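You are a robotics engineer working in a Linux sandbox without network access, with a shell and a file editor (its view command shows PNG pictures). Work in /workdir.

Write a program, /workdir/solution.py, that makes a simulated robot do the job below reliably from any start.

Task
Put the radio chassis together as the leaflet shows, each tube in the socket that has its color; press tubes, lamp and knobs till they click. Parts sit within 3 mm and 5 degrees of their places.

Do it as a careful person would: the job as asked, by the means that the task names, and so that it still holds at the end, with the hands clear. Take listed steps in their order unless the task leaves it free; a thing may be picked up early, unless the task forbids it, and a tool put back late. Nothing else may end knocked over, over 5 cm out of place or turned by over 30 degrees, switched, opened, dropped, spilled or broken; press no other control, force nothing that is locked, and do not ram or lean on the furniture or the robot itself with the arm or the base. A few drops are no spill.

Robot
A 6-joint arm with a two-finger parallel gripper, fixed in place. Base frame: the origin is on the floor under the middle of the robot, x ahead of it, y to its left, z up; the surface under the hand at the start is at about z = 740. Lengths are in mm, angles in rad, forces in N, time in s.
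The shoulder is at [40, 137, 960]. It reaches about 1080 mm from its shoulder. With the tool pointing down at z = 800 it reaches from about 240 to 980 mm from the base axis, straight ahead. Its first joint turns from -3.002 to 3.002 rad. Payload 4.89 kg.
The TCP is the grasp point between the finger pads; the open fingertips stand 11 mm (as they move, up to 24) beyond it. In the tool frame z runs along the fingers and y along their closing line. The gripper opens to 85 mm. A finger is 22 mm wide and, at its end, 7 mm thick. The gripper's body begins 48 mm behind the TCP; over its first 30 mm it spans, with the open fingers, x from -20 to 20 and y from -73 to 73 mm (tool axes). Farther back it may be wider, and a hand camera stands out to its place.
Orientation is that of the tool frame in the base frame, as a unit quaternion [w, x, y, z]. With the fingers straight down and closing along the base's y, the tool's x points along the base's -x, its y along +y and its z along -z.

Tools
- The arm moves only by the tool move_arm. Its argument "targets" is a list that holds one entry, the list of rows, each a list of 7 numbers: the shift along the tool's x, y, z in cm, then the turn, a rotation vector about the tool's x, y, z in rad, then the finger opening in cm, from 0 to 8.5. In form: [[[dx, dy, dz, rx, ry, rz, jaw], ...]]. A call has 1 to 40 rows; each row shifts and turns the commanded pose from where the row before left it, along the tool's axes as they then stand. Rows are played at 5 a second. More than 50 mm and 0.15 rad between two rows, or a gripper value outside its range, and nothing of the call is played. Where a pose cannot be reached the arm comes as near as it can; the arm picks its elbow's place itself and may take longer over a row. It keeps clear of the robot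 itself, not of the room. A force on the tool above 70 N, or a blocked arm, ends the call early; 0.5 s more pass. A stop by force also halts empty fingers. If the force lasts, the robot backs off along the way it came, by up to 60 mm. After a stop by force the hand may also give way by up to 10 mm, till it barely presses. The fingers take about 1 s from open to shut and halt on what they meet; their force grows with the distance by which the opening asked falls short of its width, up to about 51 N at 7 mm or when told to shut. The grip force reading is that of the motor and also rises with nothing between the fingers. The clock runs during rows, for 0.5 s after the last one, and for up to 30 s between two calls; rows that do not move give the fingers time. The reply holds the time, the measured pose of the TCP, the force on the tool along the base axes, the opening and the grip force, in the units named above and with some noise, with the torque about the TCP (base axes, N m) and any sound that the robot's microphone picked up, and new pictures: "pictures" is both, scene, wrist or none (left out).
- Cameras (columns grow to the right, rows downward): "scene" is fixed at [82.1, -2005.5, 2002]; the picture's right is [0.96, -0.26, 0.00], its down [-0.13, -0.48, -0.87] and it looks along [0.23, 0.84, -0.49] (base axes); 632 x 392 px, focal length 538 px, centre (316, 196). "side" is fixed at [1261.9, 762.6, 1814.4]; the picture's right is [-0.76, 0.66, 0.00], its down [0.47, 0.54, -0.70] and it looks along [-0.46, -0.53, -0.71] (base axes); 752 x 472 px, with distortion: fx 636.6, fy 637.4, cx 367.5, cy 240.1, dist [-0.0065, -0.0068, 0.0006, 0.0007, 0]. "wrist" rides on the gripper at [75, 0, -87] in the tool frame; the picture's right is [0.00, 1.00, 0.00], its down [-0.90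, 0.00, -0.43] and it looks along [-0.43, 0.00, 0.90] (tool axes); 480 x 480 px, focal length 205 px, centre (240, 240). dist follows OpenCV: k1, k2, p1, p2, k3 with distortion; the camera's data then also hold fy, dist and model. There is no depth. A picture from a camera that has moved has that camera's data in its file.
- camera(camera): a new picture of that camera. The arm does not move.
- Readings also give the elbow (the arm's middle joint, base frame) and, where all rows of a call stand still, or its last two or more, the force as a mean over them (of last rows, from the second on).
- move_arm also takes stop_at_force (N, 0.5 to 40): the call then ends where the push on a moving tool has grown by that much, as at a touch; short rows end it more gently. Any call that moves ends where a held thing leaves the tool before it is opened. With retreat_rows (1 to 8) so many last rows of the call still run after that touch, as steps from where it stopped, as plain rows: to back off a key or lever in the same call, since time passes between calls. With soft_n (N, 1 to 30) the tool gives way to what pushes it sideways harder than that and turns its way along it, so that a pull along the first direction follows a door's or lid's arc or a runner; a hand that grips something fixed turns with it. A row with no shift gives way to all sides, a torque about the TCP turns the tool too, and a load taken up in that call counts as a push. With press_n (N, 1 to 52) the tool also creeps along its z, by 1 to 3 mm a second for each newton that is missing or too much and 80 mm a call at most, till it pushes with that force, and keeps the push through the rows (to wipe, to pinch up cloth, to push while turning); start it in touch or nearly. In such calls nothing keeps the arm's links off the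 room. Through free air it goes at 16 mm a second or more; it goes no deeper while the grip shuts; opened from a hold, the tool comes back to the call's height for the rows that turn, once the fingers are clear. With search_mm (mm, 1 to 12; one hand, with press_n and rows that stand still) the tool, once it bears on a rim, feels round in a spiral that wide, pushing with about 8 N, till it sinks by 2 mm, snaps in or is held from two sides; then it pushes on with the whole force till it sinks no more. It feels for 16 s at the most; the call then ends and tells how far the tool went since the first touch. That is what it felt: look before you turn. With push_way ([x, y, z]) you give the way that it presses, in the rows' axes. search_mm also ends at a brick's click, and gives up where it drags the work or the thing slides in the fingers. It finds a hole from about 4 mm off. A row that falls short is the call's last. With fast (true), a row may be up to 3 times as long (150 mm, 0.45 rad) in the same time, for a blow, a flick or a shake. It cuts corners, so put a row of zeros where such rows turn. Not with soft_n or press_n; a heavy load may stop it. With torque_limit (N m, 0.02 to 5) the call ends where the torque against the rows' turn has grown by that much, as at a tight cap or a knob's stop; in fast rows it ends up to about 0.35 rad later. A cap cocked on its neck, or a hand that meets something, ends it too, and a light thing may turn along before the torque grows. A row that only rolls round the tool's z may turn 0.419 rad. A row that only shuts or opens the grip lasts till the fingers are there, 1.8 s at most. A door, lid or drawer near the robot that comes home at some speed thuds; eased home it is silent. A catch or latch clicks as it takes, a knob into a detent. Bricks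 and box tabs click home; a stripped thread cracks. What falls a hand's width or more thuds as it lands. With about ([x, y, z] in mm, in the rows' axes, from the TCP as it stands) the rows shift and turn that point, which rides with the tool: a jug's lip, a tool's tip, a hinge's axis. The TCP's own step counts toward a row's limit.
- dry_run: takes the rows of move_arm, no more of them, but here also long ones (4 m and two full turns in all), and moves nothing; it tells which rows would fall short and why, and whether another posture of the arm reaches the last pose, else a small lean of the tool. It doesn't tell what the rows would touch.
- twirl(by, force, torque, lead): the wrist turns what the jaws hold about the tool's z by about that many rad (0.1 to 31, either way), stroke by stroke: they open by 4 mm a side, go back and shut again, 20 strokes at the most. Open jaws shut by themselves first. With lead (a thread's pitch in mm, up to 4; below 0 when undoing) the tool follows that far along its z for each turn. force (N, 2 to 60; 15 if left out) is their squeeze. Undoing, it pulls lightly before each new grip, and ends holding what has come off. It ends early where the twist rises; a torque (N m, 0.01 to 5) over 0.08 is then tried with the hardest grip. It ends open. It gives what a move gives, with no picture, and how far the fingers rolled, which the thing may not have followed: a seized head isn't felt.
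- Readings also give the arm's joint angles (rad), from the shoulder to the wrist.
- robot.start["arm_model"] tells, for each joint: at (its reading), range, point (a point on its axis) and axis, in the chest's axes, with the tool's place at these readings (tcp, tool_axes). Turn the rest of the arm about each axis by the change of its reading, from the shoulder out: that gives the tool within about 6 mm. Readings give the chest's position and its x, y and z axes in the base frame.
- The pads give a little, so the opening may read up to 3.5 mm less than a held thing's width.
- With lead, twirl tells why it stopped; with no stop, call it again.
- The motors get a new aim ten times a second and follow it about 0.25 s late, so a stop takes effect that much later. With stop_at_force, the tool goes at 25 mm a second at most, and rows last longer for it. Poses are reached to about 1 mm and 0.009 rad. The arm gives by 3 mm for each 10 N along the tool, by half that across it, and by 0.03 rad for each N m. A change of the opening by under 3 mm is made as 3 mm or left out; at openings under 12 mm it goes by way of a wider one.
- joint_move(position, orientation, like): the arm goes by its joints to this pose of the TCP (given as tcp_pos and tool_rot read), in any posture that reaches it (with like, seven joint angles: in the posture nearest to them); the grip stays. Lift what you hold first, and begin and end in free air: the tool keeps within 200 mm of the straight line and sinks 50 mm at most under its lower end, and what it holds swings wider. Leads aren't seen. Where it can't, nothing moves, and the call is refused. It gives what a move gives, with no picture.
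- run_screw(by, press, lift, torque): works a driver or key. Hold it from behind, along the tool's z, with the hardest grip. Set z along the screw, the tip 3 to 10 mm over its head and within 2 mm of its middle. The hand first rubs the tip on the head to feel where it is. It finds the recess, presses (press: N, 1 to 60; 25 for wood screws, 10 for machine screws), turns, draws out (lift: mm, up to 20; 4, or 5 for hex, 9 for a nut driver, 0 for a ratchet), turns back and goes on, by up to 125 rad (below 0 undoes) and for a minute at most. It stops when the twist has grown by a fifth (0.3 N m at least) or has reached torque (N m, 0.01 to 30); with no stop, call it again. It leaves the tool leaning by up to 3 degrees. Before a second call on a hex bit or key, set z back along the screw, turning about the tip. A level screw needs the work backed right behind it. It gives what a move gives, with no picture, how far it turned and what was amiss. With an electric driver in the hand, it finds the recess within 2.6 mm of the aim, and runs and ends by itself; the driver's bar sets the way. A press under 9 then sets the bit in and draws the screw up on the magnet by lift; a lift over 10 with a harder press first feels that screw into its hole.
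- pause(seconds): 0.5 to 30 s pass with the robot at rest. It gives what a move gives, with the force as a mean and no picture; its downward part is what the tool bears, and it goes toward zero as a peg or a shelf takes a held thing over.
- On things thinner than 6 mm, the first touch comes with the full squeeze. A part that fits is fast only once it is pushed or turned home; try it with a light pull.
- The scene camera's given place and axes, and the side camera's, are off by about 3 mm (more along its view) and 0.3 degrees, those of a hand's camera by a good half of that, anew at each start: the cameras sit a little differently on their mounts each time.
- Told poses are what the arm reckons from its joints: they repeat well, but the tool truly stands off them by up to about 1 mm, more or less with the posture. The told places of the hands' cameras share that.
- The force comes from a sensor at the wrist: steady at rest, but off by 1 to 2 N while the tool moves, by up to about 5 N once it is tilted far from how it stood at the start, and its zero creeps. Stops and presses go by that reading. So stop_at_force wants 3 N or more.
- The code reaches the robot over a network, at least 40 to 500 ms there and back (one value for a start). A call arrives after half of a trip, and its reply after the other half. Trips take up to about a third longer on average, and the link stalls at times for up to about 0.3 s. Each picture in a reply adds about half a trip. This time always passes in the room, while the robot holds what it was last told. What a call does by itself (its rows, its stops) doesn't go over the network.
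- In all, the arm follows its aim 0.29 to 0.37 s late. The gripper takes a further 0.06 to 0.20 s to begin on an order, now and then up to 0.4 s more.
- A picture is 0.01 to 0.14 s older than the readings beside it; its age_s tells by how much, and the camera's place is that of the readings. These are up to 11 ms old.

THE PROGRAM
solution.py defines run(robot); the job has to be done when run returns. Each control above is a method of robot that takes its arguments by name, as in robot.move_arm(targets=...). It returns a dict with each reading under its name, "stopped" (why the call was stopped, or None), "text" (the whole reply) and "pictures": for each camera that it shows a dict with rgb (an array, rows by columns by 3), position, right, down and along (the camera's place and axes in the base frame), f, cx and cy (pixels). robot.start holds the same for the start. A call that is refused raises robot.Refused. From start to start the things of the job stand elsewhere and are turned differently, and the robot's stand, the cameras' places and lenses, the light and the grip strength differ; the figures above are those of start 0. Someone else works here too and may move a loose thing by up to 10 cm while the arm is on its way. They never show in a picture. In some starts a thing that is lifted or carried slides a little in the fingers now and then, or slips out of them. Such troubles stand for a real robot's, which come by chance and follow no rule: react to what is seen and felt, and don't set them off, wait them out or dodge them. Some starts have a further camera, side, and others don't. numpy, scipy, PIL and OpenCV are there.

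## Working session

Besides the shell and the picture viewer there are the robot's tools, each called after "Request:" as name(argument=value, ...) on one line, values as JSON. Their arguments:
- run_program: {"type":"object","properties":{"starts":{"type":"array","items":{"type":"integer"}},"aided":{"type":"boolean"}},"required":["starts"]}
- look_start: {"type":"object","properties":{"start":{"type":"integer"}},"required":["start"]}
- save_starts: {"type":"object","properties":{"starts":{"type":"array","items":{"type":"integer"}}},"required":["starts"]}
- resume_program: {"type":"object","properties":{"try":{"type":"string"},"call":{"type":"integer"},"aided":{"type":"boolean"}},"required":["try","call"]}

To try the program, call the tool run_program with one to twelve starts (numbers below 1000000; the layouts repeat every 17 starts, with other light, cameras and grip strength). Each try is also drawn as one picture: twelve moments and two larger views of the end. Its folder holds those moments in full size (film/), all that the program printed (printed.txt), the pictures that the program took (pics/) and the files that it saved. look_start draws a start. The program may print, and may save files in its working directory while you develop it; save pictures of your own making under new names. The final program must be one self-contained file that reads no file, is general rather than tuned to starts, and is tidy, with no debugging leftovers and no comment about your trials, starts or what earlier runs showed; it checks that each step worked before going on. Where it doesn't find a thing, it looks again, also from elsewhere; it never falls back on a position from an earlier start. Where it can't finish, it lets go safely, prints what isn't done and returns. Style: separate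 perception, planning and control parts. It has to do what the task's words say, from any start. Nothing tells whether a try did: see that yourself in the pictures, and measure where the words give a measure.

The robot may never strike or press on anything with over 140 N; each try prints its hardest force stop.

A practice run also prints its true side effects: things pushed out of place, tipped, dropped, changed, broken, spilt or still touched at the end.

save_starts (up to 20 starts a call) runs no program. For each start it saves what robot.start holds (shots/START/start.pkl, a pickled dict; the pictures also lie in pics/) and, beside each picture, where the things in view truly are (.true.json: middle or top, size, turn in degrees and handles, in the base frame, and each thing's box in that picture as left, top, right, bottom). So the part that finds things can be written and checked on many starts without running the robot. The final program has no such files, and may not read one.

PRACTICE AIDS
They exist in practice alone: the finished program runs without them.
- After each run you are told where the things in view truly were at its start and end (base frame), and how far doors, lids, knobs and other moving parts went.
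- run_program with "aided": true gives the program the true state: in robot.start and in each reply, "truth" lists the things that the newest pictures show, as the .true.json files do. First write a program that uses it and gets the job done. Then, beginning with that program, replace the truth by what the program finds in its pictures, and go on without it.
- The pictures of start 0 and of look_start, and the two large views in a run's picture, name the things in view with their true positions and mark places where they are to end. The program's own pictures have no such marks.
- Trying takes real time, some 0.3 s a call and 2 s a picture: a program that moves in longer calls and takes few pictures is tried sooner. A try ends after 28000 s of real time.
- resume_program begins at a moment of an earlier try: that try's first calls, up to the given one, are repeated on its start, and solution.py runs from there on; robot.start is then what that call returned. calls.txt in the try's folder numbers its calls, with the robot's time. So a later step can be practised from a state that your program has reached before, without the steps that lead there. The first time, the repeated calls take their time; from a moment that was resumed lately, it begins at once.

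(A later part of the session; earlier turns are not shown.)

```bash
cd /workdir; sed -n 331,640p src/c_perception.py
```

```text
def anywhere(places):
    return np.ones(places.shape[:-1], bool)


def distinct(thing, scored_poses, count):
    """The best of the poses, leaving out those that are much like a better one."""
    middle, kept = thing.shape.middle, []
    spacing = np.clip(0.6 * thing.shape.radius, 15, 40)
    for _, pose in sorted(scored_poses, key=lambda entry: -entry[0]):
        close = [other for other in kept if length(apply(other, middle) - apply(pose, middle)) < spacing]
        if len(close) < 4 and all(length(rotation_vector(inverse(other) @ thing.spun_like(pose, other))) > 0.5
                                  or abs(other[2, 3] - pose[2, 3]) > 5 for other in close):
            kept.append(pose)
            if len(kept) == count:
                break
    return kept


class Scene:
    """Where the chassis, the trays and the parts are, as far as the pictures have shown."""

    def __init__(self, start):
        self.camera = Camera(start)
        self.floor = TABLE_HEIGHT
        self.chassis = Thing('chassis', chassis_shape(), 'blue', tilts(0))
        self.trays = [Thing('tube tray', tube_tray_shape(), 'dark wood', tilts(0)),
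                      Thing('parts tray', parts_tray_shape(), 'wood', tilts(0))]
        self.leaflet = Thing('leaflet', leaflet_shape(), 'white', tilts(0))
        self.parts = kit()
        self.steps = leaflet_steps()
        self.seats = sum(self.steps, [])

    def things(self, *without):
        return [thing for thing in (self.chassis, *self.trays, *self.parts)
                if thing.pose is not None and thing not in without]

    def bodies(self, *without):
        return [(thing.shape, thing.pose) for thing in self.things(*without)]

    def seated_parts(self):
        return [seat.part for seat in self.seats if seat.part]

    def loose_parts(self):
        return [part for part in self.parts if part not in self.seated_parts()]

    def seat_pose(self, seat):
        return self.chassis.pose @ shift(*seat.place)

    def leaflet_gap(self, points):
        """How far points stay from the leaflet. Till it is found, all behind the chassis is taken to be it."""
        if self.chassis.pose is None:
            return np.full(points.shape[:-1], np.inf)
        pose, reach = (self.chassis.pose @ shift(110), np.inf) if self.leaflet.pose is None else (self.leaflet.pose, 235)
        x, y, z = np.moveaxis(apply(inverse(pose), points), -1, 0)
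        return np.maximum(np.cos(LEAFLET_SLOPE) * z - np.sin(LEAFLET_SLOPE) * x - 2, np.abs(y) - reach)

    def before_leaflet(self, places):
        return self.leaflet_gap(places) > -3

    def beside_chassis(self, places):
        return self.before_leaflet(places) & np.any(np.abs(apply(inverse(self.chassis.pose), places)[..., :2]) > (95, 155), -1)

    def near_trays(self, places):
        near = [length(places - tray.pose[:3, 3]) < 260 if tray.pose is not None else anywhere(places) for tray in self.trays]
        return self.beside_chassis(places) & np.any(near, 0)

    def clear_of_fixtures(self, places):
        fixtures = self.things(*self.parts)
        return self.beside_chassis(places) & np.all([length(places - thing.pose[:3, 3]) > 190 for thing in fixtures], 0)

    def volume(self, wanted, views, middle, reach, height=110):
        """The colours of the wanted things in a box on the table, as far as no known part explains them."""
        corner, middle = np.array([*np.broadcast_to(reach, 2), 0]), np.array([*middle[:2], self.floor])
        materials = sorted({name for thing in wanted for name in thing.shape.colours})
        known = [apply(part.pose, part.shape.cloud) for part in self.things(self.chassis, *self.trays, *wanted)]
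        if self.chassis.pose is not None and self.chassis not in wanted:
            known += [apply(self.chassis.pose @ solid.at, solid.faces(4)[0]) for solid in self.chassis.shape.solids[1:]]
        return ColourVolume(views, middle - corner, middle + corner + height * Z, materials, known)

    @staticmethod
    def nearest_views(views, point, count):
        views = [view for view in views if view.sees(point[None], [])[0]]
        return sorted(views, key=lambda view: length(view.pose[:3, 3] - point))[:count]

    def overlaps(self, thing, pose):
        """Whether a thing in this pose would lie in the table, in the chassis or in another part."""
        points = apply(pose, thing.shape.points[::3] - 2 * thing.shape.normals[::3])
        inside = np.zeros(len(points), bool)
        for other in self.things(thing, *self.trays):
            if length(other.middle - points[0]) < other.shape.radius + 2 * thing.shape.radius:
                inside |= other.shape.blocks(apply(inverse(other.pose), points), 0 * points + 0.01)
                if other.name == thing.name and length(other.middle - apply(pose, thing.shape.middle)) < 15:
                    return True
        return points[:, 2].min() < self.floor - 3 or inside.mean() > 0.15

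    def floats(self, thing, pose):
        """Whether a thing in this pose would hang in the air, over the trays' height and touching nothing."""
        points = apply(pose, thing.shape.cloud)
        others = cKDTree(np.vstack([apply(other.pose, other.shape.cloud) for other in self.things(thing)]))
        return points[:, 2].min() > self.floor + DIAL_BLOCK + 3 and others.query(points)[0].min() > 5

    def rate(self, thing, match, views):
        """The worth of a match by its edges and colours; 0 if it isn't to be believed."""
        if match.count < 25 or match.support < MIN_SUPPORT:
            return 0.0
        colour = colour_agreement(thing.shape, match.pose, views, self.bodies(thing))
        needed = -0.5 if thing.colour == 'rim' else 0.1
        return match.support + 0.1 * colour if colour > needed else 0.0

    def find_fixture(self, thing, volume, views, allowed):
        """Looks for the chassis or a tray, which stand flat on the table."""
        matches = [fit(thing.shape, pose, self.nearest_views(views, pose[:3, 3], 6), self.bodies(thing),
                       (9, 7, 5, 4, 3, 2, 2), (9, 9, 1.5, 1e-4, 1e-4, 0.06))
                   for pose in volume.proposals(thing, [self.floor], 10, allowed)]
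        best = max(matches, key=lambda match: match.support)
        report(f'  {thing.name} {[round(float(m.support), 2) for m in matches]}')  # dev
        if best.support > 0.25:
            self.place_fixture(thing, best.pose)
        return best.support > 0.25

    def find_leaflet(self, views):
        """Looks for the leaflet, which stands behind the chassis and faces it."""
        matches = []
        for x, y in product((140, 190), range(-180, 181, 60)):
            pose = self.chassis.pose @ shift(x, y)
            matches.append(fit(self.leaflet.shape, pose, self.nearest_views(views, pose[:3, 3], 8), self.bodies(),
                               (40, 30, 22, 16, 12, 8, 5, 3, 2, 2), (40, 40, 1.5, 1e-4, 1e-4, 0.2)))
        best = max(matches, key=lambda match: match.support)
        report(f'  leaflet {[round(float(m.support), 2) for m in matches]}')  # dev
        self.leaflet.pose = best.pose if best.support > 0.4 else None

    def adjust_tray(self, tray, views):
        """Fits a tray from several poses near its own, as shadows and its outline can mislead."""
        views = self.nearest_views(views, tray.middle, 7)
        changes = [about(Z, np.pi), *shift([0, 5, -5, 0, 0], [0, 0, 0, 5, -5])]
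        matches = [fit(tray.shape, tray.pose @ change, views, self.bodies(tray), (4, 3, 2, 2), (3, 3, 0.5, 1e-4, 1e-4, 0.03))
                   for change in changes]
        tray.pose = max(matches, key=lambda match: match.support).pose
        report(f'  adjust {tray.name} {[round(float(m.support), 2) for m in matches]} {describe(tray)}')  # dev

    def calibrate(self, views):
        """Corrects the camera's mount so that the chassis looks right from all sides."""
        views = self.nearest_views(views, self.chassis.middle, 14)
        match = fit(self.chassis.shape, self.chassis.pose, views, self.bodies(self.chassis), (7, 6, 5, 4, 3, 2, 2),
                    (5, 5, 5, 1e-4, 1e-4, 0.05), calibrate=True)
        self.chassis.pose, self.floor = match.pose, match.pose[2, 3]

    def find_part(self, part, proposals, views):
        """Fits a part to the pictures from each proposed pose, and takes the best fit if it is good enough.

        A fit to few pictures has to be better. One of bright metal may be worse, as its outline is faint.
        """
        best, found = MIN_WORTH - 0.1 * (part.colour == 'rim'), None
        part.lose()
        for pose in proposals:
            near = self.nearest_views(views, apply(pose, part.shape.middle), 5)
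            match = fit(part.shape, pose, near, self.bodies(), (10, 7, 5, 3, 2, 2), (6, 6, 6, 0.25, 0.25, 0.25))
            worth = self.rate(part, match, near) - (0.6, 0.45, 0.15, 0.05, 0, 0)[len(near)]
            if worth > best and not self.floats(part, match.pose) and not self.overlaps(part, match.pose):
                best, found = worth, match.pose
        part.pose = found
        report(f'  found {part.name} {best:.2f} {describe(part)}')  # dev
        return found is not None and self.track(part, self.nearest_views(views, part.middle, 6))

    def find_parts(self, views):
        """Looks by the trays for the parts that are still missing. True if all are found."""
        for _ in range(2):
            missing = [part for part in self.parts if part.pose is None]
            volume = self.volume(missing, views, *TABLE_AREA) if missing else None
            for part in missing:
                heights = self.floor + np.array([DIAL_BLOCK] if part.name == 'dial plate' else [0, 6])
                self.find_part(part, volume.proposals(part, heights, 14, self.near_trays), views)
        return all(part.pose is not None for part in self.parts)

    def find_again(self, thing, views, middles, reach):
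        """Looks round some places for a thing that has been moved or has fallen, on whatever it may rest."""
        if thing not in self.parts:
            return self.find_fixture(thing, self.volume([thing], views, middles[0], reach), views, anywhere)
        proposals = [self.seat_pose(seat) for seat in self.seats if seat.name == thing.name]
        heights = self.floor + np.array([0, 6, DIAL_BLOCK if thing.name == 'dial plate' else 14, DECK, DECK + 9])
        count = max(30 // len(middles), 10)
        for middle in middles:
            volume = self.volume([thing], views, middle, reach, 160)
            proposals += volume.proposals(thing, heights, count, self.before_leaflet)
            proposals += volume.tumbled(thing, count, self.before_leaflet)
        return self.find_part(thing, proposals, views)

    def find_anywhere(self, thing, views):
        """Looks all over the table; for a part patch by patch, so that no look-alike crowds it out."""
        if thing not in self.parts:
            return self.find_again(thing, views, TABLE_AREA[:1], TABLE_AREA[1])
        patches = list(product(spread(400, 1180, 260), self.chassis.middle[1] + spread(-620, 620, 250)))
        return self.find_again(thing, views, patches, 130 + thing.shape.radius)

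    def track(self, part, views, error=1.5):
        """Corrects a part's pose from fresh pictures. False if it isn't where it was."""
        others = self.bodies(part)
        angle = 2 * error / part.shape.radius
        match = fit(part.shape, part.pose, views, others, (5, 3, 2, 2), (error,) * 3 + (angle,) * 3)
        if match.support < 0.5 and len(views) > 1:
            wider = fit(part.shape, part.pose, views, others, (14, 10, 7, 5, 3, 2, 2), (6, 6, 6, 0.25, 0.25, 0.25))
            match = wider if wider.support > max(match.support + 0.1, 0.45) else match
        lean = angle_between(match.pose[:3, 2], UP)
        if lean < 0.04 + 0.9 / part.shape.radius:
            upright = turned(match.pose, unit(np.cross(match.pose[:3, 2], UP)) * lean, apply(match.pose, part.shape.middle))
            level = fit(part.shape, upright, views, others, (2, 2), (1, 1, 1, 1e-4, 1e-4, angle))
            match = level if level.support > match.support - 0.03 else match
        believed = self.rate(part, match, views) > 0
        report(f'  track {part.name} {believed} {match.support:.2f} n{match.count:.0f} {change(part, part.pose, match.pose)}')  # dev
        if believed:
            part.pose = match.pose
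        return believed

    def support(self, thing, view):
        """How well one picture bears out a thing's pose; None if too little of the thing is in view."""
        size = thing.shape.radius
        if length(view.pose[:3, 3] - thing.middle) > 260 + 2 * size:
            return None
        match = fit(thing.shape, thing.pose, [view], self.bodies(thing), (3, 2), (1.5,) * 3 + (2 / size,) * 3)
        return match.support if match.count >= max(size, 20) else None

    def doubted(self, things, views):
        """Those of the things that the pictures should show in their places, and don't."""
        supports = [[value for view in views if (value := self.support(thing, view)) is not None] for thing in things]
        report('  watch ' + ' '.join(f'{t.name[:5]} {max(v):.2f}' for t, v in zip(things, supports) if v and max(v) < 0.4))  # dev
        return [thing for thing, values in zip(things, supports) if values and max(values) < 0.16]

    def drop_doubted(self, parts, views):
        """Forgets the poses of the parts that are doubted, and frees their seats. Returns those parts."""
        doubted = self.doubted(parts, views)
        for part in doubted:
            report(f'DISPLACED {part.name}')  # dev
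            part.lose()
        for seat in self.seats:
            if seat.part in doubted:
                seat.part = None
        return doubted

    def place_fixture(self, thing, pose):
        """Sets the pose of a tray, or of the chassis together with the parts on it."""
        for seat in self.seats:
            if seat.part and thing is self.chassis:
                seat.part.pose = pose @ inverse(thing.pose) @ seat.part.pose
        thing.pose = pose

    def is_seated(self, part, seat):
        goal = self.seat_pose(seat)
        error = inverse(goal) @ part.spun_like(part.pose, goal)
        return length(apply(error, part.shape.middle) - part.shape.middle) < 4 and length(rotation_vector(error)) < 0.12

    def track_chassis(self, view):
        """Corrects the chassis's pose from a fresh picture. False if it isn't where it was."""
        for reaches, error in (((3, 2, 2), 0.7), ((16, 12, 8, 5, 3, 2, 2), 10)):
            match = fit(self.chassis.shape, self.chassis.pose, [view], self.bodies(self.chassis), reaches,
                        (error, error, 0.4, 1e-4, 1e-4, error / 150))
            report(f'  chassis {match.support:.2f} n{match.count:.0f} {change(self.chassis, self.chassis.pose, match.pose)}')  # dev
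            if match.support > MIN_SUPPORT:
                self.place_fixture(self.chassis, match.pose)
                return True
        return False

    @staticmethod
    def track_held(part, grip, view, pick):
        """The tool's pose in the held part's frame as the picture shows it; None if it can't be told.

        A part that has moved in the fingers has swung about their closing line, and has slid the
        way that was down at some time since the tool was at `pick`. One picture tells little about
        depth, so the larger such a move, the more clearly it has to show.
        """
        shape, pose, tool = part.shape, view.tool @ inverse(grip), view.tool
        pads, closing = apply(tool, (0, 0, 10)), tool[:3, 1]
        size = length(apply(pose, shape.cloud) - pads).max()
        best = steady = fit(shape, pose, [view], [], (4, 3, 2, 2), (1, 0.4, 1, 0.006, 0.025, 0.006), tool[:3, :3], closing)

        def worth(match):
            edges = (match.support - 0.25) * min(match.count / max(steady.count, 1), 1.2)
            return edges + 0.2 * colour_agreement(shape, match.pose, [view], [])

        most = worth(steady) + 0.06
        slants = spread(*sorted(np.arctan2(-at[2, 0], -at[2, 2]) for at in (pick, tool)), 0.5)
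        swings = np.arange(-5, 6) * min(0.1, 3.5 / size)
        for slant, slide, swing in product(slants, np.arange(0, min(17, 0.5 * size), 3), swings):
            axes = (tool @ about(Y, slant))[:3, :3]
            start = moved(turned(pose, swing * closing, pads), slide * axes[:, 2])
            match = fit(shape, start, [view], [], (4, 3, 2), (1, 0.4, 1.5, 0.006, 0.025, 0.006), axes, closing)
            move = match.pose @ inverse(pose)
            handicap = 0.012 * length(apply(move, pads) - pads) + 1.2 * abs(rotation_vector(move) @ closing)
            if match.support > steady.support - 0.1 and (value := worth(match) - handicap) > most:
                best, most = match, value
        report(f'  held {part.name} {best.support:.2f} n{best.count:.0f} {change(part, pose, best.pose, view.tool)}')  # dev
        return inverse(best.pose) @ tool if best.support > 0.25 else None

    def turn_dot_up(self, can, views):
        """Makes the can's pose point to its end with the dot. False if neither end is in view."""
        votes = []
        for sign, z in ((1, 60.5), (-1, -0.5)):
            spot = apply(can.pose, 1.5 * circle(1.5, 1) + z * Z)
            for view in views:
                if sign * dot(can.pose[:3, 2], unit(view.pose[:3, 3] - spot[0])) > 0.3 and view.sees(spot, self.bodies(can)).all():
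                    around = apply(can.pose, 8.5 * circle(8.5, 4) + z * Z)
                    colours = [np.median(lookup(view.colours, view.project(p)[None])[0], 0) for p in (spot, around)]
                    votes.append(sign * (length((colours[0] - colours[1]) * (1, 1, 0.5)) - 0.22))
        report(f'  dot votes {np.round(votes, 2)}')  # dev
        if sum(votes) < 0:
            can.pose = can.pose @ shift(z=60) @ about(Y, np.pi)
        return abs(sum(votes)) > 0.1
```

```bash
cd /workdir; cat src/d_planning.py
```

```text
# ======================================================================================
# Planning
# ======================================================================================

BACK_OFF = 45.0
LIFT = 35.0
HOVER = 14.0
ROOM = 12.0
CARRY_HEIGHT = 105.0
MAX_LEAN = 1.45
REGRASP_COST = 1.5
LOWEST_ANGLES, HIGHEST_ANGLES = np.array([-2.0, -1.5, -0.91, -2.95]), np.array([2.0, 1.5, 1.3, 2.95])
SLACK = 0.05


class Kinematics:
    """The arm's joint angles in closed form, in the posture that it starts in."""

    def __init__(self, start):
        model = start['arm_model']
        points, axes = np.array(model['point']), np.array(model['axis'])
        self.base = points[0] + start['chest position']
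        self.upper, self.fore = (length(np.cross(points[b] - points[a], axes[1])) for a, b in ((1, 3), (3, 4)))
        self.side = dot(points[5] - points[0], axes[1])
        self.wrist = abs(dot(points[6] - points[5], axes[5]))
        self.hand = dot(model['tcp'] - points[5], axes[6])

    def solve(self, tools):
        """Returns the angles (turret, pitch, swing, roll) that make up the tools' orientations,
        the elbow's bend, and points along the wrist and the forearm."""
        x, z = tools[..., :3, 0], tools[..., :3, 2]
        centre = tools[..., :3, 3] - self.hand * z - self.base
        turret = (np.arctan2(centre[..., 1], centre[..., 0])
                  - np.arcsin(np.clip(self.side / length(centre[..., :2]), -1, 1)))
        ahead = np.stack([np.cos(turret), np.sin(turret), 0 * turret], -1)
        left = np.cross(UP, ahead)
        link = unit(np.cross(z, left))
        angles = np.stack([turret, np.arctan2(-link[..., 2], dot(link, ahead)), np.arcsin(np.clip(dot(z, left), -1, 1)),
                           np.arctan2(dot(np.cross(x, link), z), -dot(link, x))], -1)
        corner = centre - self.wrist * link
        out, up = dot(corner, ahead), corner[..., 2]
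        bend = np.arccos(np.clip((out ** 2 + up ** 2 - self.upper ** 2 - self.fore ** 2) / (2 * self.upper * self.fore), -1, 1))
        lift = np.arctan2(out, up) - np.arctan2(self.fore * np.sin(bend), self.upper + self.fore * np.cos(bend))
        elbow = self.upper * (np.sin(lift)[..., None] * ahead + np.cos(lift)[..., None] * UP)
        end = corner - self.side * left
        links = [(centre + 100 * z, centre - 25 * z), (centre, corner - 25 * link), (corner, end - 25 * left),
                 (end, (end + elbow) / 2)]
        return angles, bend, self.base + np.stack([a + t * (b - a) for a, b in links for t in np.linspace(0, 1, 6)], -2)

    def reaches(self, tools, slack=0.0):
        """Which poses the joints reach with the hand clear of the forearm and of the robot's body."""
        angles, bend, _ = self.solve(tools)
        folding = bend + 0.5 * np.maximum(-0.6 - angles[..., 1], 0)
        return ((bend > 0.2 - slack) & (folding < 2.38 + slack)
                & np.all((angles > LOWEST_ANGLES - slack) & (angles < HIGHEST_ANGLES + slack), -1))

    def strain(self, tools):
        """A cost of each pose for the arm; infinite where it can't be reached."""
        angles, bend, _ = self.solve(tools)
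        return np.where(self.reaches(tools), 3 * np.maximum(0.55 - bend, 0) + 0.01 * angles[..., 3] ** 2, np.inf)

    def between(self, start, goal):
        """Poses along a straight line that start and end gently, with the wrist turning within its range."""
        angles = self.solve(np.array([start, goal]))[0]
        size = max(length(goal[:3, 3] - start[:3, 3]) / 30, np.abs(angles[1] - angles[0]).sum() / 0.095)
        t = (1 - np.cos(np.linspace(0, np.pi, int(size) + 3)[1:, None])) / 2
        turret, pitch, swing, roll = (angles[0] + t * (angles[1] - angles[0])).T
        rotation = about(Z, turret) @ about(Y, pitch) @ about(X, swing) @ DOWN @ about(Z, roll)
        return moved(rotation, start[:3, 3] + t * (goal[:3, 3] - start[:3, 3]))


class Obstacles:
    """The table, the leaflet behind the chassis and the things in the scene, less those left out."""

    def __init__(self, scene, kinematics, *without):
        self.kinematics, self.scene = kinematics, scene
        clouds = [apply(thing.pose, thing.shape.cloud) for thing in scene.things(*without)]
        self.points = np.vstack([[[0, 0, scene.floor + 9]], *clouds])
        self.points = self.points[self.points[:, 2] > scene.floor + 2]
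        self.tree = cKDTree(self.points)

    def over_planes(self, points):
        return np.minimum(points[..., 2] - self.scene.floor, self.scene.leaflet_gap(points))

    def gap(self, points, limit):
        return np.minimum(self.tree.query(points, distance_upper_bound=limit)[0], self.over_planes(points))

    def clearance(self, tools, opening, load=None):
        """How far the hand, the arm and a load (points in the tool frame) stay from everything, up to ROOM."""
        boxes = hand_boxes(round(opening)) + ATTACHMENTS
        low, high = np.array([box.low for box in boxes]), np.array([box.high for box in boxes])
        corners = np.vstack([list(product(*zip(a, b))) for a, b in zip(low, high)])
        hand = apply(tools, corners)
        gaps = np.minimum(self.over_planes(hand).min(-1), ROOM)
        gaps = np.minimum(gaps, (self.gap(self.kinematics.solve(tools)[2], 52 + ROOM).min(-1) - 52))
        if load is not None:
            gaps = np.minimum(gaps, self.gap(apply(tools, load), ROOM).min(-1))
        near = self.points[np.all((self.points > hand.min((0, 1)) - ROOM) & (self.points < hand.max((0, 1)) + ROOM), 1)]
        for k in np.flatnonzero(gaps > 0):
            local = (near - tools[k, :3, 3]) @ tools[k, :3, :3]
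            local = local[(local[:, 2] < high[0, 2] + ROOM) & (np.abs(local[:, 1]) < high[:, 1].max() + ROOM)]
            local = local[(np.abs(local[:, 0]) < 20 + ROOM) | (local[:, 2] < ROOM - 78)][:, None]
            if len(local):
                outside = np.maximum(np.maximum(low - local, local - high), 0)
                gaps[k] = min(gaps[k], np.sqrt(dot(outside, outside).min()))
        return gaps


@dataclass
class Stance:
    """A pose of the tool on a part, and the opening with which the fingers come or go."""
    cost: float
    tool: np.ndarray = None
    opening: float = 0.0


@dataclass
class Transfer:
    """One move of a part: to its seat, or to a rest on the table from which it can be taken better."""
    cost: float
    width: float
    pick: Stance
    place: Stance
    target: np.ndarray
    seat: Seat = None


def backed_off(tool, distance=BACK_OFF):
    return tool @ shift(z=-distance)


class Planner:
    """Chooses grasps, viewpoints and routes that are within reach and clear of everything known."""

    def __init__(self, scene, start):
        self.scene, self.kinematics = scene, Kinematics(start)

    def obstacles(self, *without):
        return Obstacles(self.scene, self.kinematics, *without)

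    @staticmethod
    def spins(part, pose):
        """The poses in which the part is the same; for a round one, one of them has y level."""
        if part.symmetry:
            return pose @ about(Z, np.arange(part.symmetry) * 2 * np.pi / part.symmetry)
        return pose @ about(Z, np.arctan2(pose[2, 1], pose[2, 0] + 1e-9) + np.arange(24) * np.pi / 12)

    def stance(self, tools, width, obstacles, lift, plays, shunned=()):
        """The best of these poses for taking or leaving a part. `plays` pairs spare openings with costs."""
        lean = np.arccos(np.clip(-tools[:, 2, 2], -1, 1))
        if lean.min() > MAX_LEAN:
            return Stance(np.inf)
        costs = 0.25 * lean ** 2 + 3 * tools[:, 2, 1] ** 2 * (np.abs(tools[:, 2, 1]) > 0.55)
        for failed in shunned:
            costs += 3 * ((length((tools - failed)[:, :3, 3]) < 9) & (length(rotation_vector(inverse(failed) @ tools)) < 0.35))
        costs = costs + np.maximum.reduce([self.kinematics.strain(poses) for poses in
                                           (tools, backed_off(tools), moved(tools, lift * UP))])
        best = Stance(np.inf)
        for k in np.argsort(costs):
            if costs[k] >= best.cost or lean[k] > MAX_LEAN:
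                continue
            shut = obstacles.clearance(tools[k:k + 1], width)[0]
            if shut > 1.2:
                shut = min(shut, obstacles.clearance(moved(tools[k], np.outer([10, 25, lift], UP)), width).min())
            for play, drawback in plays if shut > 1.2 else ():
                opening = min(width + play, FULL_OPENING)
                gap = min(shut, obstacles.clearance(backed_off(tools[k], np.array([0, 12, 28, BACK_OFF])), opening).min())
                cost = costs[k] + drawback + 1.5 * max(1 - gap / 6, 0) ** 2 + 0.1 * (1 - gap / ROOM)
                if gap > 1.2 and cost < best.cost:
                    best = Stance(cost, tools[k], opening)
                if gap >= shut:
                    break
        return best

    def placement(self, part, grip, width, target, seat, obstacles):
        """The best stance in which to leave a part that is held with this grip at a target."""
        return self.stance(self.spins(part, target) @ grip, width, obstacles, seat.depth + HOVER if seat else LIFT, ((7, 0),))

    def corrected(self, stance, part, grip, width, target, seat):
        """The stance adapted to a new grip and target. Where room is short, a slight tilt is let pass."""
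        obstacles, pose = self.obstacles(part), stance.tool @ inverse(grip)
        goal = part.spun_like(target, pose)
        tools = [goal @ grip]
        if length(rotation_vector(inverse(goal) @ pose)) < 0.06:
            tools.append(moved(stance.tool, (goal - pose)[:3, 3]))
        for tool in tools:
            if obstacles.clearance(tool[None], stance.opening)[0] > 0.3 and self.kinematics.reaches(tool, SLACK / 2):
                return replace(stance, tool=tool)
        return self.placement(part, grip, width, target, seat, obstacles)

    def picker(self, part, pose, obstacles):
        """A function that gives the best stance for taking a part in this pose with a grasp."""
        sources, plays = self.spins(part, pose), ((16, 0), (10, 0.2), (6, 0.6))
        return lru_cache(None)(lambda grasp: self.stance(sources @ grasp.tool, grasp.width, obstacles, LIFT, plays, part.shunned))

    def transfer(self, part, choices, picker, target, seat, obstacles, bound=np.inf):
        """The best way to move a part to a target with one of these grasps; None if all cost `bound` or more."""
        best = None
        for grasp in sorted(choices, key=lambda grasp: grasp.cost):
            cost = grasp.cost if seat else 0.4 * grasp.cost
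            if cost >= bound:
                break
            pick = picker(grasp)
            if cost + pick.cost < bound:
                place = self.placement(part, grasp.tool, grasp.width, target, seat, obstacles)
                if cost + pick.cost + place.cost < bound:
                    bound = cost + pick.cost + place.cost
                    best = Transfer(bound, grasp.width, pick, place, target, seat)
        return best

    def staging_spot(self, obstacles):
        """The roomiest place on the table between the trays and the chassis."""
        corners = np.array([thing.pose[:3, 3] for thing in (self.scene.chassis, *self.scene.trays) if thing.pose is not None])
        spots = np.random.default_rng(0).dirichlet(np.ones(len(corners)), 300) @ corners
        spot = spots[np.argmax(obstacles.tree.query(spots)[0])]
        return np.array([*spot[:2], self.scene.floor])

    def staging_poses(self, part, obstacles, rests=None):
        """Poses on the free table in several directions: in these rests, or else in those that are easy to take."""
        spot, poses = self.staging_spot(obstacles), []
        for rest in rests or part.rests[1 if part.name in ('lamp', 'speaker') else 0:2]:
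            turns = part.symmetry if abs(rest[2, 2]) > 0.999 else 1
            poses += list(about(Z, spread(0, 2 * np.pi / turns, 1.05 if turns == 1 else 0.5)) @ rest) if turns else [rest]
        return [moved(pose, spot - apply(pose, part.shape.middle) * (1, 1, 0) - apply(pose, part.shape.cloud)[:, 2].min() * UP)
                for pose in poses]

    def first_transfer(self, part, pose, seat, obstacles, stages, bound=np.inf):
        """The first move on the cheapest way to the seat that passes one pose of each stage at most."""
        picker = self.picker(part, pose, obstacles)
        best = self.transfer(part, part.grasps, picker, self.scene.seat_pose(seat), seat, obstacles, bound)
        for rest in stages[0] if stages else ():
            left = (best.cost if best else bound) - REGRASP_COST
            first = self.transfer(part, part.grasps, picker, rest, None, obstacles, left)
            onward = first and self.first_transfer(part, rest, seat, obstacles, stages[1:], left - first.cost)
            if onward:
                best = replace(first, cost=first.cost + onward.cost + REGRASP_COST)
        return best

    def removal(self, part):
        """A move of a part to the free table by any grip that there is room for; or None."""
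        obstacles, choices, best = self.obstacles(part), makeshift_grasps(part), None
        picker = self.picker(part, part.pose, obstacles)
        for rests, lift in ((part.rests, 0), ([part.pose], 7)):
            for rest in [] if best else self.staging_poses(part, obstacles, rests):
                bound = best.cost if best else np.inf
                best = self.transfer(part, choices, picker, moved(rest, lift * UP), None, obstacles, bound) or best
        return best

    def next_transfer(self, part, seat):
        """The next move on the way of a part to its seat, or None."""
        obstacles = self.obstacles(part)
        easy, every = (self.staging_poses(part, obstacles, rests) for rests in (None, part.rests))
        best = (self.first_transfer(part, part.pose, seat, obstacles, [easy])
                or self.first_transfer(part, part.pose, seat, obstacles, [every, easy]))
        if best and best.pick.cost < 3:
            return best
        removal = self.removal(part)
        return removal if removal and (not best or removal.pick.cost < best.pick.cost - 1.5) else best

    def way_to_table(self, part, grip, width):
        """The best way to put a held part down, or None."""
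        obstacles = self.obstacles(part)
        for rests in (None, part.rests, [part.pose]):
            places = [(self.placement(part, grip, width, rest, None, obstacles), rest)
                      for rest in self.staging_poses(part, obstacles, rests)]
            place, rest = min(places, key=lambda entry: entry[0].cost)
            if place.tool is not None:
                return Transfer(place.cost, width, None, place, rest)
        return None

    def clearing(self, part):
        """A loose neighbour of a part, and a move that takes it out of the way; or None."""
        neighbours = [other for other in self.scene.loose_parts() if other is not part and other.pose is not None]
        for other in sorted(neighbours, key=lambda other: length(other.middle - part.middle) - other.shape.radius)[:3]:
            if length(other.middle - part.middle) < other.shape.radius + 80 and (removal := self.removal(other)):
                return other, removal
        return None

    def lift(self, part, tool, width):
        """The step by which to lift a part: straight up, unless something hangs over it."""
        obstacles, back = self.obstacles(part), inverse(part.pose)
        points = apply(back, obstacles.points[length(obstacles.points - part.middle) < part.shape.radius + 1.5 * LIFT])

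        def cost(step):
            swept = part.shape.blocks(points, np.tile(rotate(back, -step), (len(points), 1)), 0.3)
            cramped = obstacles.clearance(moved(tool, np.outer(np.linspace(0.15, 1, 7), step)), width).min() < 0.5
            return swept.sum() + 50 * cramped + 0.3 * length(step[:2])

        return min(LIFT * np.vstack([UP] + [UP + slant * circle(1, 1) for slant in (0.4, 0.9)]), key=cost)

    def pressing(self, part):
        """The stance in which the shut fingertips lie on top of a part."""
        heart = apply(part.pose, (part.shape.cloud[:, 2].max() - 8) * Z)
        tools = [frame(origin=heart) @ about(Z, heading) @ about(Y, lean) @ DOWN @ shift(z=-8 - finger_reach(0))
                 for heading in np.arange(24) * np.pi / 12 for lean in (0, 0.15, 0.3, 0.45)]
        return self.stance(np.array(tools), 0, self.obstacles(part), HOVER, ((0, 0),))

    def overview(self, height, spacing):
        """Poses in arcs at a height over the table, from which the camera covers all of it."""
        poses = []
        for k, radius in enumerate(spread(490, 930, spacing)):
            for angle in spread(-1.05, 0.8, 1.3 * spacing / radius)[::1 if k % 2 else -1]:
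                poses.append(self.raised(about(Z, angle) @ shift(radius, 0, self.scene.floor) @ DOWN, self.scene.floor + height))
        return poses

    def viewpoint(self, point, heading, slant, distance=210):
        """A free pose of the tool, as near as can be to one whose camera looks at the point that way."""
        changes = np.array(list(product((0, 0.4, -0.4, 0.9, -0.9, 1.5, -1.5, 2.3, -2.3, 3.1), (0, 0.15, 0.3, 0.5), (0, 25, 55, 100))))
        headings, slants, distances = (changes + (heading, slant, distance)).T
        tools = about(Z, headings) @ about(Y, 0.3 - slants) @ DOWN
        sight = rotate(about(Z, headings) @ about(Y, -slants), -UP)
        tools = moved(tools, point - distances[:, None] * sight - rotate(tools, self.scene.camera.mount[:3, 3]))
        costs = self.kinematics.strain(tools) + np.abs(changes) @ (1, 2, 0.01)
        obstacles = self.obstacles()
        for k in np.argsort(costs)[:np.isfinite(costs).sum()]:
            if tools[k, 2, 3] > self.scene.floor + CARRY_HEIGHT + 15 and obstacles.clearance(tools[k:k + 1], FULL_OPENING)[0] >= ROOM:
                return tools[k]
        return None

    def raised(self, tool, height):
        """The pose brought up to this height, and drawn toward the robot as far as the arm's reach demands."""
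        inward = unit((self.kinematics.base - tool[:3, 3]) * (1, 1, 0))
        poses = moved(tool, max(height - tool[2, 3], 0) * UP + np.outer(np.arange(0, 200, 8), inward))
        return poses[np.argmax(self.kinematics.reaches(poses, SLACK / 2))]

    def route(self, start, goal, opening, held=None, grip=None):
        """Poses from start to goal that pass over everything, or None."""
        obstacles = self.obstacles(held)
        load = apply(inverse(grip), held.shape.cloud[::3]) if held else None
        lowest = np.vstack([[[0, 0, 25]], load]) if held else np.array([[0, 0, 25]])
        hang = max(-rotate(pose, lowest)[:, 2].min() for pose in (start, goal))
        short = length(goal[:3, 3] - start[:3, 3]) < 60
        for height in self.scene.floor + hang + np.arange(30 if short else CARRY_HEIGHT, 300, 15):
            first, last = self.raised(start, height), self.raised(goal, height)
            legs = [self.kinematics.between(a, b) for a, b in ((start, first), (first, last), (last, goal))]
            if not all(self.kinematics.reaches(leg[:-1], SLACK).all() for leg in legs[1:]):
                continue
            gaps = [obstacles.clearance(leg, opening, carried).min() for leg, carried in zip(legs, (None, load, load))]
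            if gaps[1] >= ROOM - 2 and min(gaps) > 0.5:
                return np.concatenate([leg for leg in legs if not np.allclose(leg[0], leg[-1], atol=1e-5)] or legs[-1:])
        return None
```

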